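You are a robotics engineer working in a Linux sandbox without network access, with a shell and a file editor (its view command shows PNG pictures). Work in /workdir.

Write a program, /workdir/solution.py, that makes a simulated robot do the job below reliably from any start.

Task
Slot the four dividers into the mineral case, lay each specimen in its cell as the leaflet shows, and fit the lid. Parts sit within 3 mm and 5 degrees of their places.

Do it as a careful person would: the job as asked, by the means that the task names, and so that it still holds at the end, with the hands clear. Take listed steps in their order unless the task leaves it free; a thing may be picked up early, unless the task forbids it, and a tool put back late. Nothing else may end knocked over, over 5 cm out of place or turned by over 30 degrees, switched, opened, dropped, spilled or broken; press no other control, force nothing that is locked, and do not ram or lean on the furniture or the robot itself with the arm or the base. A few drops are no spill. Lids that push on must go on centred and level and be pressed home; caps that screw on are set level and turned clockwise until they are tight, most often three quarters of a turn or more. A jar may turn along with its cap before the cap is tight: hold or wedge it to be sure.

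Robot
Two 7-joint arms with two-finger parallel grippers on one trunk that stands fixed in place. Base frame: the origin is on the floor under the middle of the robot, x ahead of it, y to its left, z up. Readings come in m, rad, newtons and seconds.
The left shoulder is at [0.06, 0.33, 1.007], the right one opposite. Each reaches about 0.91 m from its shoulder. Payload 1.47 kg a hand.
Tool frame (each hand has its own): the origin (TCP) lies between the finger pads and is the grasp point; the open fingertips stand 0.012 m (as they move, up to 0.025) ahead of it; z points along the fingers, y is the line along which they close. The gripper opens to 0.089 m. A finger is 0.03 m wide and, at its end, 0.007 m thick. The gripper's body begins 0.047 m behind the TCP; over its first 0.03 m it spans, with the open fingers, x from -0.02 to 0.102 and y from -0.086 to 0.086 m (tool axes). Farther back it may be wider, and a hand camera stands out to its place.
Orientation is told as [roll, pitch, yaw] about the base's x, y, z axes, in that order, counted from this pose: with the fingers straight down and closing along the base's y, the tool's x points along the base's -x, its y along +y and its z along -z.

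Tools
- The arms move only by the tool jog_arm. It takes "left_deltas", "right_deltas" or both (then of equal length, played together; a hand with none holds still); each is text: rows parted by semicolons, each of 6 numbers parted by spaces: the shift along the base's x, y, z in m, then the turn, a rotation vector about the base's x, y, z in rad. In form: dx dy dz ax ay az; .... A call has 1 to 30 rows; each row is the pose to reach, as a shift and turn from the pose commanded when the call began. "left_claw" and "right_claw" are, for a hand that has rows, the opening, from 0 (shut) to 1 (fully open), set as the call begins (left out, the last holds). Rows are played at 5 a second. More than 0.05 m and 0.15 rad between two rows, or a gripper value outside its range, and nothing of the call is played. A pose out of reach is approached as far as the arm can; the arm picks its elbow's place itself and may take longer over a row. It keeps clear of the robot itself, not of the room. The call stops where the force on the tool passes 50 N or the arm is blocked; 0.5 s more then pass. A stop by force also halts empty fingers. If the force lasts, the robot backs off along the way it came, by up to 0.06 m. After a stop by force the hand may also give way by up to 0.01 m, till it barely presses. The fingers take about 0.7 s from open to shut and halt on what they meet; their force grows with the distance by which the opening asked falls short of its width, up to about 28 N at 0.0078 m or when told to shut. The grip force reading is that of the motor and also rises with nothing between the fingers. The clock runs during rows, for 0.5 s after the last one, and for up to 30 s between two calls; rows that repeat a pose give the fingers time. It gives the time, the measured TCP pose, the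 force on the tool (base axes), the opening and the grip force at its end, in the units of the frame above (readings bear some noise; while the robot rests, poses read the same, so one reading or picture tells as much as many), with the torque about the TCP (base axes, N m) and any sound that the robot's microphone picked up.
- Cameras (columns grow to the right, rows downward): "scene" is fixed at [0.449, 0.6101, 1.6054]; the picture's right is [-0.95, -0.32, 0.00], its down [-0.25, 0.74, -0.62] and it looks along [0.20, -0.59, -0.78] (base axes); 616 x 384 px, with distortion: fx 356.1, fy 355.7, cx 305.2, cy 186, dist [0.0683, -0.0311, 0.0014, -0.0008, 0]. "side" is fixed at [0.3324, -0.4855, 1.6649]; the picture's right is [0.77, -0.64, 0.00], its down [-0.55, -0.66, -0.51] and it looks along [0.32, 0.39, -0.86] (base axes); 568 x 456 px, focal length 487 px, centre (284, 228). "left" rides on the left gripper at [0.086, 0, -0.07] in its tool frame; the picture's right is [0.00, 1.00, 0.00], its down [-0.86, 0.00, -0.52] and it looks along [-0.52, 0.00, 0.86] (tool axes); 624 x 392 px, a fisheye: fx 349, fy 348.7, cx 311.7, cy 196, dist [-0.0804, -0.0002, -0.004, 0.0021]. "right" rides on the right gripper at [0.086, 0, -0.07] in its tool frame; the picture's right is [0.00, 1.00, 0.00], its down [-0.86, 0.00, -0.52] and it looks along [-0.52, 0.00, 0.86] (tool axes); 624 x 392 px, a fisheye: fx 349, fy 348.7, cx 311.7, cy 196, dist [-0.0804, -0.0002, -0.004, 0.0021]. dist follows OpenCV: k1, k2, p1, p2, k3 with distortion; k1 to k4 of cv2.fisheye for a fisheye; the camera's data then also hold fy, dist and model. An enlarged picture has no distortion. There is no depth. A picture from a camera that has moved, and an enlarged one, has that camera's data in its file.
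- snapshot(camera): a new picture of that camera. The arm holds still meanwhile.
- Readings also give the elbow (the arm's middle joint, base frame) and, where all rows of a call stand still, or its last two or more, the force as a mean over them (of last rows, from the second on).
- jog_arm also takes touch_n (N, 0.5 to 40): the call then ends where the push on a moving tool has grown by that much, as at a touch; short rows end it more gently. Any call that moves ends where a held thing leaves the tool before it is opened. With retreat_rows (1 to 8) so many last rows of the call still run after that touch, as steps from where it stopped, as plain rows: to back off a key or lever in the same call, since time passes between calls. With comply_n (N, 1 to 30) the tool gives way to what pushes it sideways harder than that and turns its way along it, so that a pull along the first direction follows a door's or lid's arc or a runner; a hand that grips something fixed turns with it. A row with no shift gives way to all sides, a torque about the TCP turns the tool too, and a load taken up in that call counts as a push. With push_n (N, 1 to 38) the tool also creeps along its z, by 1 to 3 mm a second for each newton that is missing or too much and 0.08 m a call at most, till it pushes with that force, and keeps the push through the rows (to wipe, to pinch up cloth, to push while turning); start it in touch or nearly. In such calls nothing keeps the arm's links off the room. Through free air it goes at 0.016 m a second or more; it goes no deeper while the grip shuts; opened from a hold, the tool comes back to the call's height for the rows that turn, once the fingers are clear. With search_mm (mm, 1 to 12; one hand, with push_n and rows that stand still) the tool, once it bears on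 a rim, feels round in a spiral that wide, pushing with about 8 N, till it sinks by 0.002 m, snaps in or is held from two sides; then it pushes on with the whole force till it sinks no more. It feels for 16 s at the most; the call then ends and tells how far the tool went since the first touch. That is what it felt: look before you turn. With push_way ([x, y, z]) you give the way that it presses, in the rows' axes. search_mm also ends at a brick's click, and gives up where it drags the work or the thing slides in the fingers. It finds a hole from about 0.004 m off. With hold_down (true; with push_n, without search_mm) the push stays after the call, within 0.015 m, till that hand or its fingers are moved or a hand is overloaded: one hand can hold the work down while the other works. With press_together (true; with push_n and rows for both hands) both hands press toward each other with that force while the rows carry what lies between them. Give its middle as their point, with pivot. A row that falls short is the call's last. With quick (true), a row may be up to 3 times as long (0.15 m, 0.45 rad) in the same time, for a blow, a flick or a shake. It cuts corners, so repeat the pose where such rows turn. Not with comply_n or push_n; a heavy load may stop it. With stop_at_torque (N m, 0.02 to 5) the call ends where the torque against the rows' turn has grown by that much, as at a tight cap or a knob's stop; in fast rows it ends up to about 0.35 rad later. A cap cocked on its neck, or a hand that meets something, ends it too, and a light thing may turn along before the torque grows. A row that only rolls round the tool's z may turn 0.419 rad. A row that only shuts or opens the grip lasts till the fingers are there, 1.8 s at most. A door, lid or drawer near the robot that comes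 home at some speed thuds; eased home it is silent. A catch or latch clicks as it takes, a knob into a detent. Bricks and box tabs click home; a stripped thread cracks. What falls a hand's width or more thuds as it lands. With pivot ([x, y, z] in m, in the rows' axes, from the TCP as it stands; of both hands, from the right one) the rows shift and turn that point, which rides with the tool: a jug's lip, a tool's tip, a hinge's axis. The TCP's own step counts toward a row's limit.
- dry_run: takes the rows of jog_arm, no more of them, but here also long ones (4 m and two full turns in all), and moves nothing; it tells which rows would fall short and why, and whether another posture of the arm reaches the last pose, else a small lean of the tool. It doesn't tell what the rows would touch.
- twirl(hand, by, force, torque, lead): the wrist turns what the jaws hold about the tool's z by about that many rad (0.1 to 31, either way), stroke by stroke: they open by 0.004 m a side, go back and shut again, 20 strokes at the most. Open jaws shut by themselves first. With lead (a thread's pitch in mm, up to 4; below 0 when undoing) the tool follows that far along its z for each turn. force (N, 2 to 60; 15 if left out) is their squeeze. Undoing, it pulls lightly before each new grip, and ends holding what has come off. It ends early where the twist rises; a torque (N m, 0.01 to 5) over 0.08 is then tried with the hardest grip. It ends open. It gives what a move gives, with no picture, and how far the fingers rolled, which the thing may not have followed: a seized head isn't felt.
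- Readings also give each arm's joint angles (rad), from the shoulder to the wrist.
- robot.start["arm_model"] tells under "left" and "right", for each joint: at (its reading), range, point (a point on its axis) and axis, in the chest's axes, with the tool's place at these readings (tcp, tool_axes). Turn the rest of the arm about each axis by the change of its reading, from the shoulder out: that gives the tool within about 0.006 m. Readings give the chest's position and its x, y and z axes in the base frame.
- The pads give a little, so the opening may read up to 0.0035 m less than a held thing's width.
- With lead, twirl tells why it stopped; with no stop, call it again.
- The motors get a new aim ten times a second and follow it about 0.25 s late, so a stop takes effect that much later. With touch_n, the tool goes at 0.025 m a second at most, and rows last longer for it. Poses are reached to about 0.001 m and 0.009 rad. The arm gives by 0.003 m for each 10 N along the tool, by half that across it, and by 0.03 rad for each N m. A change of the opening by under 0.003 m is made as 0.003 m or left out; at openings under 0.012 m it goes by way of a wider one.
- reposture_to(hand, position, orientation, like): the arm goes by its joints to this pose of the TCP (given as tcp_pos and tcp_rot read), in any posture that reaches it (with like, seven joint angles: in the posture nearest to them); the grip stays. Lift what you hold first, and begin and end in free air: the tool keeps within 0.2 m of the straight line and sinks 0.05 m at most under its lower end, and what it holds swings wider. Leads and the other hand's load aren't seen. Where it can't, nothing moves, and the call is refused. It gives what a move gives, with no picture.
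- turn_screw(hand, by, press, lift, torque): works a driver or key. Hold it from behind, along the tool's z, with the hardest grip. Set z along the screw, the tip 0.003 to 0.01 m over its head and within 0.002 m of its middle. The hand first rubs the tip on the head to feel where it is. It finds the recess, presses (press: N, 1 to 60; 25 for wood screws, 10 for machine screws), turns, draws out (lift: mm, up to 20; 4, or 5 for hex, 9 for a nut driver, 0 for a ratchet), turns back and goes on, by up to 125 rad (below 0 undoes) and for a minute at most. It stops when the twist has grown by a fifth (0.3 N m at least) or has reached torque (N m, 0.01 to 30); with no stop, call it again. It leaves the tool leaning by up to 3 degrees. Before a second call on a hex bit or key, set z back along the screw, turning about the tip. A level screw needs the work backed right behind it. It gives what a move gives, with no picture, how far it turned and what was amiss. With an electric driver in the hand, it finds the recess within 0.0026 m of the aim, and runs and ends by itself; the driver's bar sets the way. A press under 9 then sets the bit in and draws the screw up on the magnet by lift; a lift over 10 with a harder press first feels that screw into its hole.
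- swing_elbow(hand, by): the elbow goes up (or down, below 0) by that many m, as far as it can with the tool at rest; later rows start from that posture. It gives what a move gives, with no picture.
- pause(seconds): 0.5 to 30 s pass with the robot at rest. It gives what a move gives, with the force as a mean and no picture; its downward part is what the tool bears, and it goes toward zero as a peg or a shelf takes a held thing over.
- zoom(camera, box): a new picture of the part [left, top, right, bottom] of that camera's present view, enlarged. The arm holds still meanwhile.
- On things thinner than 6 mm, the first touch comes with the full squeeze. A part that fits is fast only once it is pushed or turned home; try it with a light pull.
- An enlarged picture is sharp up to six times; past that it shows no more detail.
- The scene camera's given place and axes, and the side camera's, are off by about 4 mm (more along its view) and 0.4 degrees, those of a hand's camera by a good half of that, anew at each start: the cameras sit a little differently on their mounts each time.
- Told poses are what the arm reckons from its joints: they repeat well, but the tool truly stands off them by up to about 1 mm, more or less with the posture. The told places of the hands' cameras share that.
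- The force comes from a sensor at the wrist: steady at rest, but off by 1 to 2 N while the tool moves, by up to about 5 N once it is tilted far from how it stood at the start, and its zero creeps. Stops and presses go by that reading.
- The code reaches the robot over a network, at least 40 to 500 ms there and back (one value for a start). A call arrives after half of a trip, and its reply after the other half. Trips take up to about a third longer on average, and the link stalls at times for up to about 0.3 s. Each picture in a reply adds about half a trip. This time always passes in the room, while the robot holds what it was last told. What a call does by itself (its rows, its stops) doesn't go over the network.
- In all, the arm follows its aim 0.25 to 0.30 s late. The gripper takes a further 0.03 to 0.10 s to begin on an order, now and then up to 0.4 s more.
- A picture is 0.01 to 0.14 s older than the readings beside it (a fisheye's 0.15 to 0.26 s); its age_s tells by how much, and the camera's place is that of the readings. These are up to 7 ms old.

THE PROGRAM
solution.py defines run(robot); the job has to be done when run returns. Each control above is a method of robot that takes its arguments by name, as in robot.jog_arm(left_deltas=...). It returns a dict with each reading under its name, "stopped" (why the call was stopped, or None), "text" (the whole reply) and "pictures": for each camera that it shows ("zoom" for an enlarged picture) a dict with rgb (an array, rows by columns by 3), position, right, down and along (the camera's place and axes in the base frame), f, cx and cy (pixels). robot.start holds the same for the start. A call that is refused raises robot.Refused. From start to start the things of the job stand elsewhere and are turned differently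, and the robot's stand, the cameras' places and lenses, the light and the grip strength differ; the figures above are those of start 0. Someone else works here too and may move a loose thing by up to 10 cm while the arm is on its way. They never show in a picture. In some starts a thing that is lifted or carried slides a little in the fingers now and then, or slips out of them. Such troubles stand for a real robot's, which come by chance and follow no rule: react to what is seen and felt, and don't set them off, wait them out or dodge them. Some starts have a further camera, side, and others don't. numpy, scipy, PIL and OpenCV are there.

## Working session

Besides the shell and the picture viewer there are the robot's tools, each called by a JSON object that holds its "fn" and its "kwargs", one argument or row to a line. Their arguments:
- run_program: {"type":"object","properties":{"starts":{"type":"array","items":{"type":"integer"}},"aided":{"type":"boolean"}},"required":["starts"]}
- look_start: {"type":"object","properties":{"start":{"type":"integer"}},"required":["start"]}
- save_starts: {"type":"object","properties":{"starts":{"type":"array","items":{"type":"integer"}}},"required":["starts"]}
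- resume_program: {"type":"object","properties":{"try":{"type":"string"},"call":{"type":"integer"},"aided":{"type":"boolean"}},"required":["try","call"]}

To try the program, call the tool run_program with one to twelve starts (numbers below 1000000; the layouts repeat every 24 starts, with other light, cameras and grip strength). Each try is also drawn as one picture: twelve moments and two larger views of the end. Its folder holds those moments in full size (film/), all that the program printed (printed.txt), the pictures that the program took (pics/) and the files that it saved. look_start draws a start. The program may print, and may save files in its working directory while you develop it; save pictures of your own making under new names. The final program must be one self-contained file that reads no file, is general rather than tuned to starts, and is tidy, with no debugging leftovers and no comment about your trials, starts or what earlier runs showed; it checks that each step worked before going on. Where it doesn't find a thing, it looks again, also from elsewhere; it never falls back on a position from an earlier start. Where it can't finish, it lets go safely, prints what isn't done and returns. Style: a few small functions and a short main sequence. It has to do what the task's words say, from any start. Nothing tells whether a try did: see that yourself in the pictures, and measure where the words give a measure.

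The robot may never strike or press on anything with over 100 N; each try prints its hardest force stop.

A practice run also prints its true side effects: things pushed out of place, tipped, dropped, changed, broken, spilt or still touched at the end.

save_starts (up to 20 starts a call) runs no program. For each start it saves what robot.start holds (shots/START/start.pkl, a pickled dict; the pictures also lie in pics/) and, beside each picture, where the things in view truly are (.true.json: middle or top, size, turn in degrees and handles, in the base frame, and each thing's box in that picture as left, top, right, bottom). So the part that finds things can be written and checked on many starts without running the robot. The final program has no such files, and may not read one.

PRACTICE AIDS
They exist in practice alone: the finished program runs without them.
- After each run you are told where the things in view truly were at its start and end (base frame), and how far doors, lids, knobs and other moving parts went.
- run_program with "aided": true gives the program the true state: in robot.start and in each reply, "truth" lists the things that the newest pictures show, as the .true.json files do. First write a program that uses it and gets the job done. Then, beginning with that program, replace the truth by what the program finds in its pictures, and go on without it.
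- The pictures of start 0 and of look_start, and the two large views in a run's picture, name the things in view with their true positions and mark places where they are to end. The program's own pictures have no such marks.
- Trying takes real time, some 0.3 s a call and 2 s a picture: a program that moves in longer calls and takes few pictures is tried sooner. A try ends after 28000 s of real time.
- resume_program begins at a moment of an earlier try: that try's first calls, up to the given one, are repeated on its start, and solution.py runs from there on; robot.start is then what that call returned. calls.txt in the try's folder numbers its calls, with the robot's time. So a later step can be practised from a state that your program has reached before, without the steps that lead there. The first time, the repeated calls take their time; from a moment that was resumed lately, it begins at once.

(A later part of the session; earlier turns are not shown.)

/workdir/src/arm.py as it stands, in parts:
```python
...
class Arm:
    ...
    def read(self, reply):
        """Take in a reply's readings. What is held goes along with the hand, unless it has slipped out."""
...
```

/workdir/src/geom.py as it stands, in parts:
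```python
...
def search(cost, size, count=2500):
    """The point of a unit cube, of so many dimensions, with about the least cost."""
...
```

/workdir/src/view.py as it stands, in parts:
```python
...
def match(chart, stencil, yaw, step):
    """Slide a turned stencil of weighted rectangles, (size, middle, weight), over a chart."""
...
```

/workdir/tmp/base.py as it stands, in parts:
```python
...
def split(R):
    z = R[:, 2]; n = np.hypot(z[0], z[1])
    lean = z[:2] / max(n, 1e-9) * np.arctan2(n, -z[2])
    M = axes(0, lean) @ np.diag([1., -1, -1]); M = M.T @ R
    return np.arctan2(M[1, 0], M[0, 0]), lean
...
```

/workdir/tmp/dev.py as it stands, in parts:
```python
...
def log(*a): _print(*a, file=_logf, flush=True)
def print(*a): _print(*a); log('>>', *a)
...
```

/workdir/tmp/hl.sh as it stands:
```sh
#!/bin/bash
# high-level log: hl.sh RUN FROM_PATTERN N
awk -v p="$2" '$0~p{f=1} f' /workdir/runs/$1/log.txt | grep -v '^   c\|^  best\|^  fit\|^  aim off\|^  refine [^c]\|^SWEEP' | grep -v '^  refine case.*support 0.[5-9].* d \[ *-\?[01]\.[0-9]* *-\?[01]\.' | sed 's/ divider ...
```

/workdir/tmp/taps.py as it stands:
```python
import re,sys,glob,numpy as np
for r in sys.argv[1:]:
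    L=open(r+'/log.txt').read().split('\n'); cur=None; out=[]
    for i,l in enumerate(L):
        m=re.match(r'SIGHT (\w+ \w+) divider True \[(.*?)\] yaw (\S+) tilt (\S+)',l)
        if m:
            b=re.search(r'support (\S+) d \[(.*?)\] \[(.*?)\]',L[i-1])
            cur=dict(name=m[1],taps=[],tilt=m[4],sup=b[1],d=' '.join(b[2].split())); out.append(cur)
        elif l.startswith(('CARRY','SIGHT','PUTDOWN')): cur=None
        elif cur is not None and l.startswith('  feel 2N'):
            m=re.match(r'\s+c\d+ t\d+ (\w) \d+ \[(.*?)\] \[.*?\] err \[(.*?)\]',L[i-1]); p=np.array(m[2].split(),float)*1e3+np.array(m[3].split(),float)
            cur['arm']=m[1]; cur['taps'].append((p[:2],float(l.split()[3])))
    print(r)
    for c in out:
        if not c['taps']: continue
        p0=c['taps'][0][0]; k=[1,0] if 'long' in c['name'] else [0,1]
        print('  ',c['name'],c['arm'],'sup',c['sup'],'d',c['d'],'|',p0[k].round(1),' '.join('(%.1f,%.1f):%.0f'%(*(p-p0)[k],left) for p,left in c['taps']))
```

```bash
cd /workdir; cat src/kit.py
```

```text
# ---------------------------------------------------------------- the parts

Grips = namedtuple("Grips", "take hold width cost")  # tool poses on a part: as it is taken and once it is held


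def pinch(heading, pitch, tips, width):
    """Tool poses, turned and pitched about the closing line, with the middle of the fingertips at these points."""
    return pose(tips, np.outer(heading, UP)) @ pose(turn=np.outer(-pitch, (0, 1, 0))) @ DOWN @ pose(-tip(width) * UP)


def presses(handle, start, shares):
    """Tool poses on a part at which the lowest edge of the shut fingertips lies on top of this piece of it."""
    heading, x, y, *aside = between(shares, (-3.3, 3.3), *[(-0.6, 0.6)] * 2, *[(-0.006, 0.006)] * 2)
    corners = put(start, handle)
    T = tool_pose(corners.mean(0) * (1, 1, 0) + np.c_[(*aside, corners[:, 2].max() + 0 * x)], heading, np.c_[x, y])
    holds = inv(start) @ T @ pose(np.tanh(10 * T[:, 2, :3]) * (0.015, 0.007, tip(0)))
    return Grips(holds, holds, 0 * x, 20 * (x ** 2 + y ** 2) + 200 * norm(aside, axis=0) + 500 * (corners[:, 2].min() - BOARD))


class Part:
    """A rigid thing: its convex solids, what shows of it, its places in the case and where it was last seen."""
    yaws = np.radians(np.arange(-90, 90, 3))
    distance, zenith, span = 0.26, 0.45, 0.34  # how it is looked at
    slack = (0.01, 0.01, 0.01, 0.05, 0.05, 0.05)
    reaches = (0.012, 0.006, 0.003, 0.0015, 0.001)
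    proof, glimpse = 0.55, 0.44               # the share of its outline that has to be seen: from all round, from one side
    leeway = np.zeros(6)                      # how far beside its place it may be set
    play = np.ones(3)                         # the axes along which it can lie beside its place
    easy = 20                                 # the cost of a move up to which no better one is sought
    pose = None

    def bodies(self):
        return [] if self.pose is None else [put(self.pose, corners) for corners in self.solids]

    def screens(self):
        """The solids that hide what is behind them."""
        return self.bodies()

    def footprint(self, T, margin):
        """Points all over the area that it takes up when turned so, a little above what it would lie on."""
        low, high = self.solids[0].min(0), self.solids[0].max(0)
        return box(high - low + margin, (high + low) / 2, 0.015) @ T[:3, :3].T * (1, 1, 0) + 0.009 * UP

    def guesses(self, views):
        return [self.pose]

    def stances(self, up):
        """The directions in it that may point up when it is next set down, given the one that does now."""
        return [UP, up]

    def handles(self):
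        """The pieces on which it can be pressed to draw it along."""
        return self.solids[-1:]

    def best(self, views, guesses, slack, marks):
        """The pose that explains the views best, and how well; the first guess is the likeliest."""
        fits = [fit(views, T, marks, slack, reaches) for T in guesses for reaches in (self.reaches, self.reaches[2:])]
        return fits[np.argmax([support + 0.05 * (index == 0) for index, (_, support) in enumerate(fits)])]

    def measure(self, views, guesses=None):
        return self.best(views, guesses or self.guesses(views), self.slack, self.marks)

    def refine(self, views, slack):
        """The pose within this slack of the last one that explains the views, and how well."""
        return fit(views, self.pose, self.marks, slack, self.reaches[1:])


class Board(Part):
    """The craft board, with the table, the leaflet behind it and the bench on its right."""
    name, colours, height = "board", ["board"], 0.0
    stencils = [ring((0.32, 0.78), 0.012, 1) + ring((0.344, 0.804), 0.012, -1)]
    yaws = np.radians(np.arange(-30, 31, 2))
    slack = (0.02, 0.02, 0.001, 0.001, 0.001, 0.05)
    marks = [(box((0.32, 0.78, 0.008), (0, 0, -0.004)), -3 * WARM)]
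    solids = [marks[0][0], box((2, 2, 0.01), (0, 0, -0.013)), box((0.8, 0.4, 0.18), (0.28, -0.78, 0.08)),
              np.r_[box((0.2, 1.1, 0), (0.29, 0, 0)), box((0.05, 0.5, 0), (0.37, 0, 0.28))]]
    area = box((0.39, 1.1, 0.01), (-0.01, 0, 0))

    def screens(self):
        return []


class Case(Part):
    name, colours, height = "case", PALE, 0.0
    labels = {name: box((0.0141, 0.0238, 0.0001), (x + 0.0003, y, 0.009))
              for name, (x, y) in zip(SPECIMENS, product((0.06, 0, -0.06), (0.068, 0, -0.068)))}
    stencils = [ring((0.176, 0.2), 0.03, 1) + ring((0.206, 0.23), 0.015, -1)]
    slack = (0.01, 0.01, 0.008, 0.02, 0.02, 0.05)
    solids = frame((0.198, 0.222, RIM), 0.011, (0, 0, RIM / 2)) + [box((0.198, 0.222, FLOOR), (0, 0, FLOOR / 2))]

    def __init__(self):
        self.signs = {"walls": (box((0.198, 0.222, RIM), (0, 0, RIM / 2)), WARM)}
        self.marks = self.signs.values()
        for name, corners in self.labels.items():
            self.show(name, corners)

    def show(self, name, corners):
        """Use what stands out from the lining by its hue as a mark: first its label, later its specimen."""
        hue = np.log(np.add(COLOURS[name], 12) / np.add(COLOURS["lining"], 12)) @ (np.eye(3) - 1 / 3)
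        if norm(hue) > 0.2:
            self.signs[name] = (corners, 5 * hue / (hue @ hue))

    def screens(self):
        return self.bodies()[:-1]

    def guesses(self, views):
        return [self.pose @ pose(turn=turn * UP) for turn in (0, np.pi)]


class Divider(Part):
    colours, height = PALE, 0.012
    slack = (0.01, 0.01, 0.01, 0.3, 0.1, 0.05)
    slide = (0.01, 0.0002, 0.01, 0.002, 0.1, 0.001)  # how it may shift in the fingers
    zenith, release, elbowroom, play = 0.65, 0.012, 0.01, (0, 1, 1)
    lead, press = 0.022, 6.0                 # the depth of its guides and the force to seat it

    def __init__(self, name, length, middle, yaw):
        self.name, self.length = name, length
        self.places = pose((*middle, FLOOR + self.height), (yaw * UP, (yaw + np.pi) * UP))
        self.solids, self.ridges = [box((length, 0.004, 0.024))], box((length, 0.004, 0.024), step=0.012)
        self.marks = [(self.solids[0], None)]
        self.notches = [(side * 0.034, 0, 0.007) if length > 0.2 else (side * 0.03, 0, -0.007) for side in (-1, 1)]
        thirds = [[((length / 3, width), (along, across), weight) for width, across, weight in
                   ((0.006, 0, 0.8), (0.024, 0, 0.3), (0.004, -0.02, -0.55), (0.004, 0.02, -0.55))]
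                  for along in (-length / 3, 0, length / 3)]
        ends = [[((length, 0.006), (0, 0), 0.5), ((0.01, 0.006), (side * (length / 2 - 0.006), 0), 0.5),
                 ((0.01, 0.006), (side * (length / 2 + 0.008), 0), -0.5)] for side in (-1, 1)]
        self.stencils = thirds + ends

    def shading(self, T, eye):
        """The long faces that show to an eye: the upper one is brighter than all round it, a side is yellower."""
        size, sight = np.ptp(self.solids[0], axis=0), put(inv(T), eye)[1:] / norm(eye - T[:3, 3])
        for normal, width in zip(np.eye(3)[1:] * np.sign(sight)[:, None], abs(sight) * (0.024, 0.004)):
            tint, least = (BRIGHT, 0.001) if T[2, :3] @ normal > 0.7 else (YELLOW, 0.004)
            if width > least:
                yield box(size * (normal == 0), normal * size / 2), tint

    def guesses(self, views):
        """The last pose, and poses near it, standing or fallen, that are pale and lie along lines in the views."""
        rails, core = box((self.length, 0.004, 0.024), step=(0.018, 1, 1)), box((self.length, 0, 0.016), step=(0.03, 1, 1))
        gaps = [np.where(view.free, 1 - np.exp(-view.line_gaps(self.pose[:3, 3]) / 0.003), 0.5) for view in views]
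        pale = [sum(map(likeness(view.rgb[::3, ::3]).get, PALE)) for view in views]
        level = pose([*self.pose[:2, 3], BOARD], np.arctan2(self.pose[1, 0], self.pose[0, 0]) * UP)

        def poses(shares, scope):
            *at, yaw, pitch, roll = between(shares, *np.outer((1, 1, 0, 7, 3, 0), (-scope, scope))
                                            + [(0, 0), (0, 0), (-0.006, 0.055), (0, 0), (0, 0), (-2, 2)])
            return level @ pose(np.transpose(at), Rotation.from_euler("ZYX", np.c_[yaw, pitch, roll]).as_rotvec())

        def cost(T):
            return sum(np.average(sample(gap, view.pixels(put(T, rails)), 0.5), 1,
                                  (put(inv(T), view.camera[None, :3, 3]) * rails > 0)[..., 1:].any(2))
                       - sample(like, view.pixels(put(T, core)) / 3, 0.5).mean(1) / 2
                       for view, gap, like in zip(views, gaps, pale))
        return [self.pose] + [poses(search(lambda shares: cost(poses(shares, scope)), 6), scope)[0]
                              for scope in np.linspace(0.015, 0.085, 8)]

    def notching(self, view, T):
        """How much its colour is broken where it has its notches in this pose."""
        facing = (0, 0.002 * np.sign(put(inv(T), view.camera[:3, 3])[1]), 0)
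        colour, seen = view.colours(view.pixels(put(T, [box((0.02, 0, 0), notch, 0.001) + facing for notch in self.notches])))
        level = np.log(colour + 12)
        return (norm(level - np.median(level, 1, keepdims=True), axis=2) * seen).max(1).min()

    def measure(self, views, guesses=None):
        return self.best(views, guesses or self.guesses(views), self.slack, self.shading)

    def best(self, views, *how):
        """The best pose, turned over if the notches show on the other edge."""
        T, support = super().best(views, *how)
        both = T @ pose(turn=[(0, 0, 0), (np.pi, 0, 0)])
        return max(both, key=lambda T: np.mean([self.notching(view, T) for view in views]) + 0.1 * T[2, 2]), support

    def stances(self, up):
        """One that has fallen stays so, and one that stands on its head is toppled."""
        flat = np.sign(up) * (0, 1, 0)
        return [UP if up[2] > 0.55 else flat if up[2] > -0.55 else 0.5 * flat - 0.8 * UP]

    def handles(self):
        return [box((0.03, 0.004, 0.024), (side * 0.07, 0, 0)) for side in (-1, 1)]

    def grips(self, start, shares):
        if abs(start[2, 2]) < 0.55:
            return self.edge_grips(pose(turn=(-np.sign(start[2, 1]) * np.pi / 2, 0, 0)), shares)
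        return self.face_grips(pose(turn=(np.pi * (start[2, 2] < 0), 0, 0)), shares)

    def face_grips(self, upright, shares):
        """Pinches on its faces. A leaning hand tips the divider, which its holder allows by 0.12 rad."""
        side, pitch, lean, along, height = between(shares, (0, 1), (-0.25, 0.6), (-0.4, 0.4), (-0.012, 0.012), (-0.009, 0.004))
        height += 0.015 * abs(np.sin(pitch))
        holds = pinch(np.pi * side.round(), pitch, np.c_[along, 0 * along, height], 0.004)
        middle = height / 2 + 0.006
        pivot = np.outer(middle - (middle + 0.012) * 0.12 / np.maximum(abs(lean), 0.12), UP)
        takes = pose(pivot, np.outer(lean, (1, 0, 0))) @ pose(-pivot) @ holds
        costs = 12 * abs(lean) + 30 * abs(along) + 100 * abs(height + 0.006 - 0.02 * abs(lean)) + abs(pitch - 0.25)
        return Grips(upright @ takes, upright @ holds, 0.004 + 0 * pitch, costs + 1e3 * (height > 0.006))

    def edge_grips(self, flat, shares):
        """Pinches across its edges as it lies flat, far enough from its middle to leave that free."""
        side, pitch, lean, along, depth = between(shares, (0, 1), (-0.4, 0.4), (-0.09, 0.09), (-0.025, 0.025), (0.002, 0.007))
        height = 0.015 * abs(np.sin(pitch)) + 0.012 * abs(lean) - depth
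        holds = flat @ pinch(np.pi * side.round(), pitch, np.c_[along + 0.052 * np.sign(along), 0 * along, height], 0.024)
        takes = flat @ pose(turn=np.outer(lean, (1, 0, 0))) @ inv(flat) @ holds
        costs = 40 * abs(lean) + 30 * abs(along) + 20 * abs(pitch) + 4e5 * (0.007 - depth) ** 2
        return Grips(takes, holds, 0.024 + 0 * pitch, costs)

    def holders(self):
        """The blocks on the board between which it stands at first."""
        return [put(self.pose, box((0.024, 0.022, 0.008), (side * (self.length / 2 - 0.028), 0, -0.008)))
                for side in (-1, 1)]


class Lid(Part):
    name, colours, height = "lid", ["frame"], 0.013
    places = pose((0, 0, RIM + 0.007), (0 * UP, np.pi * UP))
    stencils = [ring((0.198, 0.222), 0.02, 1) + ring((0.158, 0.182), 0.01, -0.5) + ring((0.218, 0.242), 0.01, -0.5)]
    slack = (0.01, 0.01, 0.01, 0.1, 0.1, 0.05)
    slide = (0.003, 0.003, 0.003, 0.05, 0.05, 0.05)
    release, elbowroom = 0.012, 0.0
    lead, press, glimpse = 0.003, 15.0, 0.38
    solids = [box((0.198, 0.222, 0.013), (0, 0, -0.0065)), box((0.02, 0.02, 0.02), (0, 0, 0.01))]
    ridges = box((0.198, 0.222, 0), (0, 0, -0.013), 0.02)
    marks = [(box((0.198, 0.222, 0.008), (0, 0, -0.004)), WARM), (box((0.1594, 0.1834, 0)), -WARM)]

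    def screens(self):
        bars = frame((0.198, 0.222, 0.013), 0.02, (0, 0, -0.0065))
        return [] if self.pose is None else [put(self.pose, corners) for corners in bars + self.solids[1:]]

    def guesses(self, views):
        return [nudge(self.pose, rise * UP, turn * UP) for rise in (0, 0.035) for turn in (0, np.pi / 2)]

    def grips(self, start, shares):
        """Pinches on its knob."""
        heading, pitch = between(shares, (-np.pi, np.pi), (-0.2, 0.6))
        ahead = 0.007 * np.tan(pitch)
        tips = np.c_[ahead * np.cos(heading), ahead * np.sin(heading), 0.002 + 0.015 * abs(np.sin(pitch))]
        holds = pinch(heading, pitch, tips, 0.02)
        return Grips(holds, holds, 0.0215 + 0 * pitch, abs(pitch))


class Specimen(Part):
    height, yaws = 0.0105, [0.0]
    distance, span = 0.19, 0.1
    stencils = [[((0.028, 0.028), (0, 0), 1), side] for side in ring((0.06, 0.06), 0.008, -4)]
    slack = (0.004, 0.004, 0.004, 0.15, 0.15, 0.2)
    reaches, proof = (0.003, 0.002, 0.001, 0.0007, 0.0005), 0.5
    slide = (0.003, 0.003, 0.003, 0.15, 0.15, 0.15)
    release, elbowroom = 0.0025, 0.04
    lead, easy, leeway = -1, 4, (0.0015, 0.0015, 0, 0.05, 0.05, 0.03)
    turns = np.r_[Rotation.from_rotvec(np.outer(np.arange(0, 6.28, 0.05), UP)).as_matrix(),
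                  Rotation.random(30000, random_state=1).as_matrix()]

    def __init__(self, name, case):
        self.name, self.colours, self.case = name, [name], case
        self.places = pose([case.labels[name].mean(0) * (1, 1, 0) + (0.0027, 0, FLOOR + self.height)])
        self.solids = [np.array([corner.split(",") for corner in SPECIMENS[name].split()], float) / 1e4]
        self.marks = [(self.solids[0], None)]
        ends = np.unique(np.sort(ConvexHull(self.solids[0]).simplices[:, [0, 1, 1, 2, 2, 0]].reshape(-1, 2)), axis=0)
        self.ridges = np.r_[self.solids[0], np.vstack(np.array([(1, 3), (2, 2), (3, 1)]) / 4 @ self.solids[0][ends])]

    def screens(self):
        return []

    def stances(self, up):
        """Upright, or so near it that it falls upright, or on a firm face on the way there, or else as it lies."""
        ups = -faces(self.solids[0])[:, :3]
        rocked = -(put(pose(turn=box((0.18, 0.18, 0.18), step=0.1)), ups) @ self.solids[0].T).min(2)
        firm = [face for face in ups[rocked.argmin(0) == len(rocked) // 2] if up[2] + 0.1 < face[2] < 0.9]
        near = [(0.9 * UP + 0.43 * up * (1, 1, 0) / norm(up[:2]))] if up[2] < 0.6 else []
        return [stance for stance in [UP, *near, *sorted(firm, key=lambda face: -face[2]), up] if stance @ up > 0.05]

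    def middle(self, views):
        """The point near its last place about which all views show most of its colour."""
        shifts, scores = box((0.08, 0.08, 0.03), step=0.002)[None], []
        for view in views:
            like = cv2.GaussianBlur(likeness(view.rgb[::4, ::4])[self.name], (0, 0), 0.0018 * view.scale(self.pose[:3, 3]))
            scores.append(sample(like, view.pixels(self.pose[:3, 3] + shifts) / 4))
        return self.pose[:3, 3] + shifts[0, np.argmax(np.mean(np.sqrt(scores), 0) - 2 * norm(shifts, axis=2))]

    def silhouette(self, view, middle):
        """The planes that touch the specimen's outline about its middle, where that is not hidden or on its label."""
        grid = np.dstack(np.meshgrid(np.arange(-90, 91), np.arange(-90, 91))) * 0.0003
        pixels = view.pixels(middle) + grid * view.scale(middle)
        colour, seen = view.colours(pixels)
        radius, level = norm(grid, axis=2), np.log(colour + 12)
        labels = np.uint8(np.select([radius < 0.005, ~seen, radius < 0.014, radius < 0.025], [1, 0, 3, 2]))
        grey = level.mean(2, keepdims=True)
        cv2.grabCut(np.uint8(np.clip(128 + 45 * (grey - 4.5) + 170 * (level - grey), 0, 255)), labels, None,
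                    np.zeros((1, 65)), np.zeros((1, 65)), 3, cv2.GC_INIT_WITH_MASK)
        inside = cv2.morphologyEx(labels & 1, cv2.MORPH_OPEN, cv2.getStructuringElement(cv2.MORPH_ELLIPSE, (7, 7)))
        blobs = cv2.connectedComponents(inside)[1]
        blob, normals = blobs == blobs[90, 90], pose(turn=np.outer(np.arange(0, 6.28, 0.2), UP))[:, :2, 0]
        outmost = (pixels[blob] @ normals.T).argmax(0)
        _, plain = view.past([put(self.case.pose, self.case.labels[self.name])]).colours(pixels)
        shown = cv2.erode(np.uint8(plain), np.ones((7, 7)))[blob][outmost] > 0
        return view.tangents(pixels[blob][outmost], normals)[shown]

    def guesses(self, views):
        """The last pose, then upright turns and all others, by how well they fill its silhouettes, which may lack a glossy rim."""
        yield self.pose
        middle = self.middle(views)
        planes = np.vstack([self.silhouette(view, middle) for view in views])
        if len(planes) < 10:
            return
        across, offset = planes[:, :3], planes[:, 3] - planes[:, :3] @ middle
        gaps = offset - np.vstack([(across @ turns @ self.solids[0].T).max(2) for turns in np.array_split(self.turns, 20)])
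        shifts, squares = np.zeros((len(gaps), 3)), (across[:, :, None] * across[:, None]).reshape(-1, 9)
        for spread in (0.003, 0.0015, 0.001, 0.0004):
            misses = gaps - shifts @ across.T
            strictness = np.where(misses < 0, 0.1, 1)
            matches = 1 / (1 + strictness * (misses / spread) ** 2)
            weights = strictness * matches
            shifts = np.linalg.solve((weights @ squares).reshape(-1, 3, 3) + 0.02 * np.eye(3), (weights * gaps @ across)[..., None])[..., 0]
        scores = matches.mean(1) + (self.turns[:, 2, 2] > 0.9999)
        for _ in range(250):
            best = scores.argmax()
            scores[(self.turns * self.turns[best]).sum((1, 2)) > 1 + 2 * np.cos(0.3)] = -1
            yield pose(middle + shifts[best], Rotation.from_matrix(self.turns[best]).as_rotvec())

    def measure(self, views, guesses=None):
        fits = (fit(views, T, self.marks, self.slack, self.reaches) for T in guesses or self.guesses(views))
        return next((found for found in fits if found[1] > self.proof), (self.pose, 0))

    def grips(self, start, shares):
        """Grips from all sides, best where the pads meet it well behind their tips, at places opposite each other."""
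        heading, pitch, roll, aside, depth = between(shares, (-3.3, 3.3), (-0.6, 1.05), (-0.45, 0.45), (-0.009, 0.009), (0, 0.014))
        turns = pose(turn=turn_of(inv(start))) @ pinch(heading, pitch, (0, 0, 0), 0) @ pose(turn=np.outer(roll, (1, 0, 0)))
        points = self.ridges @ turns[:, :3, :3]
        across, padded = points[..., 1], points[..., 2] < depth[:, None] - 0.004
        weights = [(padded * np.exp(side * across / 0.0003))[..., None] for side in (-1, 1)]
        near, far = [(weight * points).sum(1) / weight.sum(1) for weight in weights]
        width, turns[:, :3, 3] = np.ptp(across, axis=1), 0
        holds = turns @ pose(np.c_[(near + far)[:, 0] / 2 + aside, across.max(1) - width / 2, depth - tip(width)])
        lowest = put(holds, np.concatenate(fingers(width), 1))[..., 2].min(1) + self.height
        missed = width - np.ptp(padded * across, axis=1)
        costs = (norm((far - near)[:, ::2], axis=1) / 0.008) ** 2 + (missed / 0.0007) ** 2 + 40 * abs(aside)
        return Grips(holds, holds, width, costs + 800 * np.maximum(0.002 - lowest, 0) * (start[2, 2] > 0.7))
```

```bash
cd /workdir; cat > tmp/gaps.py <<'E'
import sys,re,glob
import numpy as np
rows=[]
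for d in sys.argv[1:]:
    L=open(d+'/log.txt').read().split('\n')
    for i,l in enumerate(L):
        m=re.match(r'SIGHT (\w+) True',l)
        if m and m.group(1) not in('far','near','left','right','lid'):
            seg=L[i+1:i+9]
            g=[float(re.search(r'gap (\S+)',s).group(1)) for s in seg if 'aim off' in s]
            w=[(float(x.group(1)),float(x.group(2))) for s in seg for x in [re.search(r' w (\S+) (\S+) q',s)] if x]
            h=[float(x.group(1)) for s in seg for x in [re.search(r'\] \[ *(\S+) +\S+ +\S+ *\] err',s)] if x]
            held=[a for a,b in w if b>10]; op=[a for a,b in w if b<10]
            F=[re.search(r'F (\[.*?\])',s).group(1) for s in seg if ' F [' in s]
            if g and held and op: rows.append((g[0],m.group(1),d[5:],round((op[0]-held[-1])*1000,1),round((op[1]-held[-1])*1000,1) if len(op)>1 else None,h[0],held[-1]))
rows.sort()
for r in rows[:45]: print(r)
print(len(rows)); 
import collections
for n in sorted(set(r[1] for r in rows)):
    g=np.array([r[0] for r in rows if r[1]==n]); print(n,len(g),np.percentile(g,[0,10,25,50,75,100]).round(1))
print(collections.Counter(r[3] for r in rows))
E
python3 tmp/gaps.py runs/032* runs/022*; python3 tmp/taps.py runs/032* | tail -45 | cut -c1-200
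```

```text
(-1.1, 'sodalite', '032_start43', 2.4, 2.4, -0.62, 0.0327)
(-0.9, 'malachite', '022_start13', 2.4, 2.4, 0.66, 0.0348)
(-0.9, 'malachite', '022_start19', 2.5, 2.5, 0.69, 0.034)
(-0.9, 'sulphur', '022_start19', 0.0, 2.7, 0.09, 0.034)
(-0.7, 'jasper', '032_start37', 1.5, 2.5, -2.9, 0.0332)
(-0.7, 'malachite', '032_start43', 2.1, 2.4, 0.68, 0.0348)
(-0.6, 'malachite', '022_start14', 1.9, 2.4, 0.65, 0.0348)
(-0.5, 'malachite', '022_start18', 2.4, 2.8, 0.58, 0.0348)
(-0.5, 'malachite', '032_start38', 2.4, 2.4, 0.56, 0.0348)
(-0.3, 'amethyst', '022_start12', 1.9, 2.5, 0.64, 0.0344)
(-0.3, 'malachite', '032_start35', 2.4, 2.4, -2.47, 0.0343)
(-0.3, 'malachite', '032_start37', 2.5, 2.8, -2.52, 0.0347)
(-0.3, 'quartz', '032_start41', 1.8, 2.8, -0.01, 0.0345)
(-0.3, 'sulphur', '032_start43', 1.8, 1.8, -0.01, 0.0345)
(-0.2, 'amethyst', '032_start39', 2.4, 2.4, -0.59, 0.036)
(-0.2, 'jasper', '022_start13', 2.0, 2.8, 0.02, 0.034)
(-0.2, 'jasper', '032_start35', 2.4, 2.7, 0.44, 0.0333)
(-0.2, 'malachite', '022_start17', 2.4, 2.4, 0.64, 0.0348)
(-0.2, 'malachite', '032_start36', 2.7, 2.7, 0.64, 0.0348)
(-0.2, 'sulphur', '022_start20', 2.4, 2.4, 2.64, 0.0348)
(-0.1, 'amethyst', '022_start15', 2.3, 2.3, 2.47, 0.0357)
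(-0.1, 'amethyst', '032_start43', 2.1, None, 0.51, 0.0351)
(-0.1, 'jasper', '022_start17', 2.4, 2.4, 0.46, 0.0333)
(-0.1, 'malachite', '032_start42', 2.2, 2.2, 0.63, 0.0344)
(-0.0, 'amethyst', '022_start13', 2.4, 2.4, 2.5, 0.0356)
(-0.0, 'amethyst', '022_start19', 2.4, 2.4, 0.56, 0.0348)
(-0.0, 'amethyst', '032_start35', 2.0, 2.0, 0.59, 0.0347)
(0.0, 'amethyst', '032_start36', 1.9, 1.9, 0.53, 0.0348)
(-0.0, 'jasper', '022_start19', 2.0, 2.0, -2.4, 0.0315)
(0.0, 'jasper', '032_start41', 2.3, 2.3, 0.52, 0.0329)
(0.0, 'malachite', '022_start20', 2.3, 2.3, 0.62, 0.0345)
(0.0, 'malachite', '032_start39', 2.0, 2.4, 0.69, 0.0348)
(0.0, 'malachite', '032_start41', 2.6, 2.6, 0.64, 0.0347)
(0.0, 'sodalite', '032_start42', 2.2, 2.2, -0.65, 0.0333)
(-0.0, 'sulphur', '022_start17', 2.4, 2.4, -0.5, 0.0348)
(0.1, 'amethyst', '022_start14', 2.4, 2.4, 0.52, 0.0348)
(0.1, 'amethyst', '022_start17', 2.1, 2.1, 0.53, 0.0351)
(0.1, 'amethyst', '022_start18', 2.4, 2.8, -0.67, 0.0356)
(0.1, 'amethyst', '032_start38', 2.4, 2.4, 0.52, 0.0348)
(0.1, 'amethyst', '032_start41', 2.6, 2.6, 0.5, 0.0347)
(0.1, 'amethyst', '032_start42', 2.6, 2.6, -0.66, 0.0359)
(0.1, 'calcite', '022_start13', 2.4, 2.4, -0.56, 0.0344)
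(0.1, 'calcite', '022_start17', 2.7, 2.7, 2.43, 0.0333)
(0.1, 'obsidian', '022_start14', 2.6, 2.6, 0.68, 0.0329)
(0.1, 'obsidian', '032_start38', 2.4, 2.4, 0.63, 0.034)
145
amethyst 17 [-0.3 -0.1  0.   0.1  0.1  0.2]
calcite 16 [0.1 0.2 0.2 0.3 0.5 0.9]
jasper 16 [-0.7 -0.2 -0.   0.4  0.6  0.8]
malachite 14 [-0.9 -0.8 -0.6 -0.3 -0.1  0. ]
obsidian 16 [0.1 0.2 0.4 0.5 0.6 1. ]
quartz 16 [-0.3  0.3  0.6  0.8  1.   1.5]
rhodonite 17 [0.1 0.3 0.4 0.4 0.6 0.9]
sodalite 17 [-1.1  0.1  0.6  0.9  1.   1.3]
sulphur 16 [-0.9 -0.2  0.1  0.2  0.4  0.6]
Counter({2.4: 47, 2.8: 21, 2.3: 12, 2.5: 11, 2.6: 10, 2.7: 8, 2.2: 8, 2.0: 7, 2.1: 5, 1.9: 4, 3.0: 4, 2.9: 4, 1.8: 2, 0.0: 1, 1.5: 1})
runs/032_start36
   far long r sup 0.90 d -0.1 -0.2 0.6 | [-97.4 705.4] (0.0,0.0):3
   near long l sup 0.89 d -0.2 0.7 0.9 | [-90.7 645.3] (0.0,0.0):3
   left short r sup 0.93 d 0.3 0.2 0.8 | [671.2 -60.6] (0.0,0.0):3
   right short r sup 0.85 d 1.5 0.7 0.8 | [ 667.2 -129.2] (0.0,0.0):4
runs/032_start37
   far long l sup 0.87 d 0.1 -0.6 0.7 | [ 58.2 705.5] (0.0,0.0):3
   near long l sup 0.96 d -0.2 0.4 0.7 | [ 50.5 645.2] (0.0,0.0):3
   left short r sup 0.88 d 1.5 0.5 -0.1 | [667.   88.5] (0.0,0.0):3
   right short r sup 0.89 d -0.5 -0.3 0.6 | [667.2  21.1] (0.0,0.0):3
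runs/032_start38
   far long l sup 0.76 d 0.2 -0.3 1.2 | [-35.2 705. ] (0.0,0.0):3
   near long l sup 0.70 d 0.8 0. 0. | [-43.8 644.6] (0.0,0.0):32 (-0.0,0.7):32 (0.6,0.3):2
   left short r sup 0.91 d 1.8 0.5 -0.4 | [672.1 -11. ] (0.0,0.0):13
   right short r sup 0.91 d 0.3 -0.3 0.1 | [671.  -79.2] (0.0,0.0):3
runs/032_start39
   far long r sup 0.98 d 0.9 -0.7 1.1 | [-147.5  704.3] (0.0,0.0):3
   near long r sup 0.83 d 0. 0.5 0.2 | [-147.8  643.6] (0.0,0.0):11
   left short r sup 0.81 d 1. 0.5 0.7 | [ 668.6 -111.1] (0.0,0.0):3
   right short r sup 0.88 d -0.3 0.9 -2.7 | [ 669.2 -178.6] (0.0,0.0):3
runs/032_start41
   far long l sup 0.98 d -0.3 -0.2 0.4 | [ 58.2 703.9] (0.0,0.0):13
   near long l sup 0.87 d -0.5 0.5 0.5 | [ 58.1 644.2] (0.0,0.0):3
   left short r sup 0.83 d -1.3 -0.1 -0.5 | [669.9  88.9] (0.0,0.0):32 (0.0,0.4):32 (-0.3,0.7):31 (-1.7,1.0):32 (-1.4,0.9):32 (0.9,0.8):13
   right short r sup 0.87 d 0.7 0.3 0.3 | [667.   20.9] (0.0,0.0):3
runs/032_start42
   far long l sup 0.98 d 0.2 -0. 0.3 | [ 11.3 704.8] (0.0,0.0):3
   near long l sup 0.89 d -0.5 1.1 1.7 | [  3.9 645.8] (0.0,0.0):26 (-0.8,0.4):27 (0.8,-0.3):26 (-0.1,0.7):27 (0.0,0.1):26 (-0.6,0.9):34 (0.2,-0.7):4
   left short r sup 0.95 d 1.5 0.6 0.6 | [669.4  39.7] (0.0,0.0):4
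   right short r sup 0.88 d -0.6 0.1 0.2 | [667.1 -28.2] (0.0,0.0):3
runs/032_start43
   far long l sup 0.94 d 0.2 0.7 0.4 | [  9.4 704.9] (0.0,0.0):3
   near long l sup 0.86 d 0.4 -0.6 0.4 | [  2.7 644.8] (0.0,0.0):33 (0.1,0.2):33 (0.9,0.1):3
   left short r sup 0.93 d 1.3 0.7 0. | [667.8  38.8] (0.0,0.0):3
   right short r sup 0.92 d 0.4 0.4 0.5 | [667.5 -29.1] (0.0,0.0):3
   far long l sup 0.93 d 0.4 1.6 -0.8 | [ 23.  703.2] (0.0,0.0):22 (-0.4,-0.4):11
   near long r sup 0.88 d 0.4 0.3 -0.1 | [-5.000e-01  6.424e+02] (0.0,0.0):38 (0.5,-0.5):38 (0.3,0.9):38 (0.5,1.4):38 (-0.4,1.1):38 (0.8,0.3):38 (1.3,-0.5):38 (-0.2,-1.4):38 (-0.4,1.2):38 (0.2,-1.2):3
   near long r sup 0.90 d -0.8 -1. 0.5 | [4.000e-01 6.433e+02] (0.0,0.0):38 (0.3,-0.4):38 (-0.6,-0.1):38 (-0.4,1.1):38 (1.1,-0.6):38 (-1.3,0.2):38 (-0.9,-0.9):38 (0.6,-1.4):38 (-1.7,0.5):38 (0.8,1.5):
   near long r sup 0.93 d -0.4 0.1 -0.2 | [5.000e-01 6.432e+02] (0.0,0.0):38 (0.6,-0.4):38 (-0.4,-0.2):38 (-1.2,-0.2):38 (0.8,1.2):38 (1.2,0.7):38 (1.6,-0.0):38 (0.2,1.1):38 (1.1,0.9):38 (-0.2,-1.2):3
   near long r sup 0.87 d 0.2 0.2 -1.4 | [ -1.1 642.8] (0.0,0.0):37 (0.4,0.5):37 (0.4,1.0):37 (-0.7,-0.4):37 (0.6,-0.4):37 (0.5,0.6):37 (-1.0,0.5):37 (-1.0,-0.4):37 (-0.6,-1.1):37 (-1.2,0.9):37
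   near long r sup 0.87 d -1.3 0.2 1.1 | [-6.00e-01  6.43e+02] (0.0,0.0):38 (0.3,0.2):38 (-0.6,0.3):38 (0.9,0.1):38 (0.9,0.6):38 (0.5,-0.4):38 (1.2,-0.5):38 (-0.6,-0.7):38 (-0.5,-1.2):38 (-0.4,-1.3):3
   near long r sup 0.93 d -0.5 1.3 0.4 | [ -1.2 643.2] (0.0,0.0):38 (0.2,0.6):38 (0.4,1.2):38 (-0.0,-0.6):38 (1.2,-0.1):38 (-0.6,0.8):38 (0.3,1.2):38 (-0.4,-0.4):38 (1.1,1.3):38 (-1.0,0.8):38 (-203.4,
   near long r sup 0.88 d -0.8 0.2 0.3 | [  0.9 643.6] (0.0,0.0):38 (0.1,0.0):38 (0.5,0.3):38 (0.6,-0.2):38 (-1.2,0.3):38 (1.3,0.6):38 (0.7,-1.0):38 (1.8,0.3):38 (-0.5,1.1):38 (1.2,1.5):38
   near long r sup 0.84 d -0.2 0.1 0. | [  0.7 642.8] (0.0,0.0):38 (0.4,-0.5):38 (0.2,0.7):38 (0.4,1.1):38 (0.9,0.3):38 (-0.6,1.4):38 (-1.2,0.2):38 (-1.1,0.4):38 (-1.0,0.1):38 (1.0,-0.2):38
   near long r sup 0.85 d -0.6 0.4 0.3 | [  1.2 643.6] (0.0,0.0):38 (0.3,0.2):38 (-0.1,1.3):38 (-0.6,1.0):38 (-1.2,-0.1):38 (0.9,0.6):38 (-1.1,0.5):38 (-0.9,1.1):38 (-0.1,-1.2):38 (1.9,0.6):38 (-204.1
```

```bash
cd /workdir; tmp/hl.sh 032_start35 "MEASURE far long" 400 | cut -c1-150 | grep -vE "^(SIGHT .* True|TAKE .* True)" | head -150
```

```text
MEASURE far long True [549.6 320. 759.9] yaw -89.9 tilt 0.2
ROUTE far long left seat cost 0.5 w 4.0+16.0 take [-1.57 -0. -0.18] hold [-1.57 0. -0.18]
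 feel 3N left 0.2
 feel 2N left 34.3
 feel 2N left 35.4
 feel 2N left 34.4
 feel 2N left 34.5
 feel 2N left 35.2
 feel 2N left 34.2
 feel 2N left 35.0
 feel 2N left 34.1
 feel 2N left 34.8
 feel 2N left 34.8
 feel 2N left 34.5
 feel 2N left 34.5
 feel 2N left 34.6
 feel 2N left 34.0
 feel 2N left 34.9
 feel 2N left 34.8
 feel 2N left 34.7
 feel 2N left 34.6
 feel 2N left 34.5
 feel 2N left 34.6
 feel 2N left 34.7
 feel 2N left 34.6
 feel 2N left 34.4
 feel 2N left 34.5
 feel 2N left 34.7
 feel 2N left 34.9
 feel 2N left 34.6
 feel 2N left 34.4
 feel 2N left 35.3
 feel 2N left 35.4
 feel 2N left 4.5
PUTDOWN
CARRY far long off [-265.7 -154.5 -7.1] mm [-0.1 -0.1 0.1] deg
MEASURE far long True [549.4 325.3 760. ] yaw -89.7 tilt 0.2
ROUTE far long left seat cost 0.5 w 4.0+15.6 take [-1.57 -0. -0.18] hold [-1.57 0. -0.17]
 feel 3N left 0.6
 feel 2N left 34.1
 feel 2N left 35.4
 feel 2N left 35.1
 feel 2N left 34.9
 feel 2N left 34.5
 feel 2N left 34.9
 feel 2N left 35.0
 feel 2N left 34.7
 feel 2N left 34.3
 feel 2N left 33.9
 feel 2N left 35.2
 feel 2N left 35.1
 feel 2N left 35.1
 feel 2N left 35.0
 feel 2N left 34.6
 feel 2N left 35.0
 feel 2N left 35.0
 feel 2N left 34.8
 feel 2N left 35.1
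 feel 2N left 35.0
 feel 2N left 4.2
 feel 6N left 9.2
CARRY far long off [0.1 0.9 1.2] mm [-0. 0.1 -0. ] deg
MEASURE far long True [704.5 55.2 768.6] yaw -89.8 tilt 0.1 off [0. -0. 0.1] mm [0.1 -0.1 0. ] deg
INSTALL far long True call 234 t 562
MEASURE near long True [589.5 319.6 759.9] yaw -89.8 tilt 0.5
ROUTE near long left seat cost 0.5 w 4.0+15.1 take [1.57 -0.01 0.14] hold [1.57 -0. 0.15]
 feel 3N left 0.5
 feel 2N left 34.2
 feel 2N left 33.5
 feel 2N left 33.4
 feel 2N left 25.0
 feel 6N left 8.2
CARRY near long off [-0.5 0.6 0.2] mm [0. 0.1 -0. ] deg
MEASURE near long True [644.4 55. 768. ] yaw -89.7 tilt 0.1 off [-0.5 0.6 -0.5] mm [0.1 -0.1 -0. ] deg
INSTALL near long True call 276 t 684
MEASURE left short True [809.8 -210.3 760. ] yaw -89.9 tilt 0.3
ROUTE left short right seat cost 3.3 w 4.0+16.0 take [1.59 0.19 0.21] hold [0.01 0.21 0. ]
 feel 3N left 0.6
 feel 2N left 23.9
 feel 6N left 7.4
CARRY left short off [0.1 -0.6 -0.6] mm [0.2 0. -0.3] deg
MEASURE left short True [672.8 87.8 768.1] yaw 179.9 tilt 0.1 off [0.1 0. -0.4] mm [0.1 0. -0.2] deg
INSTALL left short True call 310 t 784
MEASURE right short True [767.9 -211. 760.5] yaw -90.0 tilt 0.2
ROUTE right short right seat cost 1.2 w 4.0+15.9 take [1.58 0.04 0.24] hold [0. 0.24 0. ]
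 feel 3N left 0.3
CARRY right short off [-92.4 226.5 0. ] mm [1.8 1.6 88.4] deg
MEASURE right short True [764.1 -210.3 758.6] yaw -88.2 tilt 89.6
ROUTE right short right REST [0.634 0. 0.87 ] cost 9.3 w 24.0+16.0 take [1.6 0.05 -0.08] hold [0.03 -0.09 0.78]
 feel 3N left 0.4
CARRY right short off [38.4 20.1 101.3] mm [45.1 -0.1 -0.2] deg
ROUTE right short left seat cost 4.2 w 4.0+15.2 take [0. 0.01 -0.78] hold [0. 0.02 0. ]
 feel 3N left 0.3
 feel 2N left 31.9
 feel 2N left 4.0
 feel 6N left 8.5
CARRY right short off [-0.8 -0.4 0.5] mm [-0.2 0.1 0.2] deg
MEASURE right short True [673.2 19.8 768.1] yaw -179.7 tilt 0.0 off [-0.3 -0.2 -0.4] mm [0. -0. 0.2] deg
INSTALL right short True call 372 t 970
MEASURE jasper True [636.2 -245.7 759.1] yaw 117.2 tilt 0.1
ROUTE jasper right REST [0.633 -0.135 0.759] cost 0.5 w 33.9+16.0 take [1.28 0.02 -0.02] hold [-0.77 -0.02 -0.01]
 feel 3N left 0.2
 feel 2N left 3.8
CARRY jasper off [-104. -256.2 -7.6] mm [-0.1 -0. -0.1] deg
MEASURE jasper True [632.3 -135.8 759.3] yaw -0.5 tilt 0.4
ROUTE jasper left seat cost 4.2 w 33.6+14.3 take [0.44 0.13 -0.01] hold [0.45 0.13 -0. ]
 feel 3N left 0.8
 feel 2N left 3.2
CARRY jasper off [-0.4 0.7 0.1] mm [-0.2 0.3 0. ] deg
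MEASURE jasper True [735.1 121.6 767.4] yaw -0.8 tilt 0.6 off [-0.8 0.2 0.4] mm [-0.6 -0.1 -0.7] deg
INSTALL jasper True call 424 t 1154
MEASURE malachite True [561.4 -135.4 759.6] yaw 26.9 tilt 0.2
ROUTE malachite left seat cost 4.7 w 34.7+7.4 take [-2.02 0.14 -0.08] hold [-2.49 0.09 -0.13]
 feel 3N left 0.6
 feel 2N left 3.7
CARRY malachite off [0.8 0.1 0.7] mm [0.2 1.1 -0.1] deg
MEASURE malachite True [735.4 53.4 767.4] yaw 0.6 tilt 0.1 off [-0. 0.7 0.4] mm [-0.1 -0. 0.6] deg
INSTALL malachite True call 457 t 1263
MEASURE quartz True [722.1 -349.9 754.4] yaw -114.3 tilt 21.1
ROUTE quartz right seat cost 3.9 w 33.7+7.3 take [-2.52 -0.04 0.22] hold [-0.53 0.15 0.03]
 feel 3N left 0.3
 feel 2N left 3.2
CARRY quartz off [0. 0.9 0.2] mm [-0.5 0. -0.3] deg
MEASURE quartz True [735.5 -15.1 767.3] yaw -0.2 tilt 1.0 off [-0.2 0.1 0.3] mm [0.2 1. -0.1] deg
INSTALL quartz True call 487 t 1347
MEASURE sodalite True [698.7 -283.5 758.7] yaw -22.7 tilt 0.3
ROUTE sodalite right REST [0.553 -0.114 0.759] cost 0.4 w 32.4+15.8 take [1.81 -0. 0.02] hold [2.21 -0.01 0.02]
 feel 3N left 0.4
 feel 2N left 2.7
CARRY sodalite off [-122.1 -235.3 -8.7] mm [0. -0.2 -0.2] deg
MEASURE sodalite True [553. -114.1 758.6] yaw -0.7 tilt 0.6
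ROUTE sodalite left seat cost 2.4 w 33.7+10.4 take [-0.62 -0. 0.07] hold [-0.61 -0.01 0.08]
 feel 3N left 0.8
 feel 2N left 2.9
CARRY sodalite off [0.2 -0.4 -0.1] mm [0. -0. -0.2] deg
MEASURE sodalite True [674.4 119.3 766.7] yaw -0.4 tilt 1.1 off [-0.9 -1.3 -0.3] mm [-1. -0.5 -0.5] deg
INSTALL sodalite True call 538 t 1504
MEASURE sulphur True [562. -195.3 759.3] yaw -16.1 tilt 0.1
ROUTE sulphur right seat cost 4.0 w 34.6+8.9 take [2.34 0.12 0.03] hold [2.62 0.1 0.06]
 feel 3N left 0.2
 feel 2N left 3.4
CARRY sulphur off [-0.1 -0.2 0.4] mm [0.1 -0.5 0.2] deg
MEASURE sulphur True [675.7 51.5 767.7] yaw 1.1 tilt 0.1 off [0.2 -0.7 0.7] mm [-0.1 -0.1 1. ] deg
INSTALL sulphur True call 569 t 1614
MEASURE amethyst True [580.9 -351.1 753.9] yaw -75.0 tilt 84.6
ROUTE amethyst right REST [0.553 -0.134 0.759] cost 3.8 w 36.4+5.8 take [-1.13 -0.31 0.3 ] hold [-0.58 0.89 -0.6 ]
 feel 3N left 0.3
 feel 2N left 4.3
CARRY amethyst off [-123. -118. -7.1] mm [0.2 0.1 -37.6] deg
MEASURE amethyst True [553.2 -135.3 759.3] yaw -37.2 tilt 0.2
```

```bash
cd /workdir; python3 tmp/taps.py runs/032_start35 | cut -c1-260; awk '/MEASURE far long/{p=1} p{print; n++} n>215{exit}' runs/032_start35/log.txt | grep -vE "^   c[0-9]+ t|feel" | cut -c1-170 | head -70; grep -E "calib|mount" runs/032_start35/log.txt | head
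```

```text
runs/032_start35
   far long l sup 0.94 d -0.9 -2. 1.2 | [ 61.6 704.6] (0.0,0.0):34 (0.3,-0.4):35 (-0.1,0.6):34 (-0.1,0.8):34 (-0.8,-0.5):35 (-1.4,1.2):34 (1.5,0.5):35 (-1.6,-0.4):34 (0.6,1.4):35 (1.5,1.1):35
   far long l sup 0.98 d -0.9 -1.8 -0.5 | [ 63.9 704.9] (0.0,0.0):34 (0.3,0.6):34 (-0.7,0.2):35 (0.4,-0.6):34 (1.4,-1.0):35 (0.8,0.5):35 (0.9,-0.1):35 (-0.7,-0.2):35 (1.5,-1.4):34 (-0.2,-0.1):35
   far long l sup 0.96 d -0.6 -0.5 -0.2 | [ 64.5 704.8] (0.0,0.0):35 (-0.9,0.1):35 (0.0,0.7):34 (-1.7,0.6):34 (0.7,1.1):35 (-0.5,-0.7):35 (-0.3,-0.9):35 (-1.2,-0.6):34 (-1.6,-0.7):35 (-1.5,-1.0):35 (265.4,-154.9):4
   far long l sup 0.92 d -0.7 -2.6 1.1 | [ 61.  705.1] (0.0,0.0):34 (-0.2,-0.5):35 (-0.2,-0.5):35 (0.7,0.6):35 (-0.5,1.1):34 (-0.6,-1.1):35 (-0.8,1.1):35 (-0.3,1.1):35 (-0.2,-1.6):34 (0.9,-1.0):34
   far long l sup 0.96 d -0.8 -1.6 -0.2 | [ 62.5 704.9] (0.0,0.0):35 (0.1,-0.1):35 (1.1,-0.2):35 (0.5,1.0):35 (0.4,-0.9):35 (0.7,-1.2):35 (-0.3,-0.7):35 (0.1,-0.9):35 (-0.2,0.3):35 (-0.5,0.0):35
   far long l sup 0.98 d -0.8 4.1 -0.1 | [ 59.  705.2] (0.0,0.0):4
   near long l sup 0.85 d 0.7 1. 0.3 | [ 50.5 644.4] (0.0,0.0):34 (0.3,0.8):34 (0.6,0.9):33 (0.5,0.4):25
   left short r sup 0.93 d 1.1 -0.1 0.2 | [667.8  88.2] (0.0,0.0):24
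   right short l sup 0.92 d -0.3 -1.1 0.7 | [681.   20.1] (0.0,0.0):32 (0.6,0.2):4
MEASURE far long divider True [549.6 320.  759.9] yaw -89.9 tilt 0.2   (2s)
ROUTE far long divider left seat cost 0.5 w 4.0+16.0 take [-1.57 -0.   -0.18] hold [-1.57  0.   -0.18] (7s)
   c50 look 20 take_farlongd
  refine far long divider [549.5 319.5 759.9] yaw -89.9 tilt 0.2 support 1.00 d [-0.1 -0.5 -0. ] [-0. -0.  0.] (0s)
TAKE far long divider True width 4.1 (4.0) (0s)
  aim off [ 0. -0.  0.] gap 2.7 (1s)
   c55 look 21 sight
   c56 look 22 sight
  refine case [674.6  55.1 747.9] yaw 0.1 tilt 0.1 support 0.97 d [-0.   0.6 -0.1] [-0.1  0.   0. ] (0s)
   c59 look 23 sight
  refine case [675.   54.8 748.2] yaw 0.1 tilt 0.0 support 0.80 d [ 0.4 -0.4  0.2] [-0.   0.  -0.1] (0s)
  best far long divider [703.8  52.9 816. ] yaw -90.1 tilt 0.2 support 0.94 d [-0.9 -2.   1.2] [ 0.   0.1 -0. ] (0s)
SIGHT far long divider True [703.8  52.9 816. ] yaw -90.1 tilt 0.2  (1s)
  aim off [ 0. -0.  0.] gap 1.0 (1s)
  aim off [ 0. -0.  0.] gap 1.0 (1s)
   c83 look 24 sight
   c84 look 25 sight
  refine case [674.8  54.8 747.9] yaw 0.1 tilt 0.0 support 0.96 d [ 0.2 -0.4 -0.1] [-0.  0. -0.] (0s)
   c87 look 26 sight
  refine case [675.1  55.1 747.8] yaw 0.2 tilt 0.0 support 0.91 d [ 0.3  0.4 -0.2] [ 0.  -0.   0.1] (0s)
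  best far long divider [704.4  52.8 814.3] yaw -90.0 tilt 0.1 support 0.98 d [-0.9 -1.8 -0.5] [0.1 0.1 0. ] (0s)
SIGHT far long divider True [704.4  52.8 814.3] yaw -90.0 tilt 0.1  (1s)
  aim off [ 0. -0. -0.] gap 1.1 (1s)
  aim off [ 0. -0. -0.] gap 1.1 (1s)
   c111 look 27 sight
   c112 look 28 sight
  refine case [674.8  54.8 748. ] yaw 0.1 tilt 0.0 support 0.97 d [ 0.   0.1 -0. ] [-0.  0. -0.] (0s)
   c115 look 29 sight
  refine case [674.9  54.8 747.7] yaw 0.1 tilt 0.0 support 0.90 d [ 0.  -0.1 -0.3] [-0. -0.  0.] (0s)
  best far long divider [703.8  54.5 814.7] yaw -90.0 tilt 0.1 support 0.96 d [-0.6 -0.5 -0.2] [ 0.2  0.1 -0. ] (0s)
SIGHT far long divider True [703.8  54.5 814.7] yaw -90.0 tilt 0.1  (1s)
  aim off [ 0. -0.  0.] gap 0.8 (1s)
  aim off [-0. -0. -0.] gap 0.7 (1s)
PUTDOWN (1s)
CARRY far long divider off [-265.7 -154.5   -7.1] mm [-0.1 -0.1  0.1] deg (7s)
   c145 look 30 meas_farlongd
   c147 look 31 meas_farlongd
   c150 look 32 meas_farlongd
  best far long divider [549.4 325.2 760. ] yaw -89.7 tilt 0.2 support 0.89 d [-0.5  4.9 -1.4] [0.  0.  0.1] (0s)
  best far long divider [549.4 325.3 760. ] yaw -89.7 tilt 0.2 support 0.89 d [-0.  0. -0.] [-0.  0. -0.] (0s)
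MEASURE far long divider True [549.4 325.3 760. ] yaw -89.7 tilt 0.2   (2s)
ROUTE far long divider left seat cost 0.5 w 4.0+15.6 take [-1.57 -0.   -0.18] hold [-1.57  0.   -0.17] (7s)
   c153 look 33 take_farlongd
  refine far long divider [549.4 325.1 760. ] yaw -89.7 tilt 0.2 support 1.00 d [-0.1 -0.2  0. ] [-0. -0. -0.] (0s)
TAKE far long divider True width 4.1 (4.0) (0s)
  aim off [-0.  0.  0.] gap 2.9 (1s)
   c158 look 34 sight
   c159 look 35 sight
  refine case [674.6  55.  747.9] yaw 0.1 tilt 0.1 support 0.97 d [-0.2  0.2 -0.1] [-0.   0.   0.1] (0s)
   c162 look 36 sight
  refine case [674.3  54.5 748.5] yaw 0.1 tilt 0.0 support 0.78 d [-0.3 -0.5  0.5] [-0.  0. -0.] (0s)
  best far long divider [703.7  52.5 815.8] yaw -89.7 tilt 0.2 support 0.92 d [-0.7 -2.6  1.1] [ 0.1  0.1 -0.1] (0s)
SIGHT far long divider True [703.7  52.5 815.8] yaw -89.7 tilt 0.2  (1s)
  aim off [ 0. -0.  0.] gap 1.6 (1s)
  aim off [ 0. -0.  0.] gap 1.6 (1s)
   c186 look 37 sight
   c187 look 38 sight
  refine case [674.9  54.7 747.9] yaw 0.1 tilt 0.0 support 0.97 d [ 0.2 -0.2 -0.1] [-0.   0.  -0.1] (0s)
   c190 look 39 sight
  refine case [675.1  54.8 747.6] yaw 0.1 tilt 0.0 support 0.93 d [ 0.2  0.1 -0.4] [-0.  0.  0.] (0s)
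  best far long divider [704.2  53.  815.1] yaw -89.7 tilt 0.3 support 0.96 d [-0.8 -1.6 -0.2] [ 0.2  0.1 -0. ] (0s)
SIGHT far long divider True [704.2  53.  815.1] yaw -89.7 tilt 0.3  (1s)
  aim off [-0. -0.  0.] gap 1.1 (1s)
   c20 look 7 calib
   c22 look 8 calib
   c24 look 9 calib
   c26 look 10 calib
   c28 look 11 calib
   c33 look 12 calib
   c35 look 13 calib
   c37 look 14 calib
   c39 look 15 calib
   c41 look 16 calib
```

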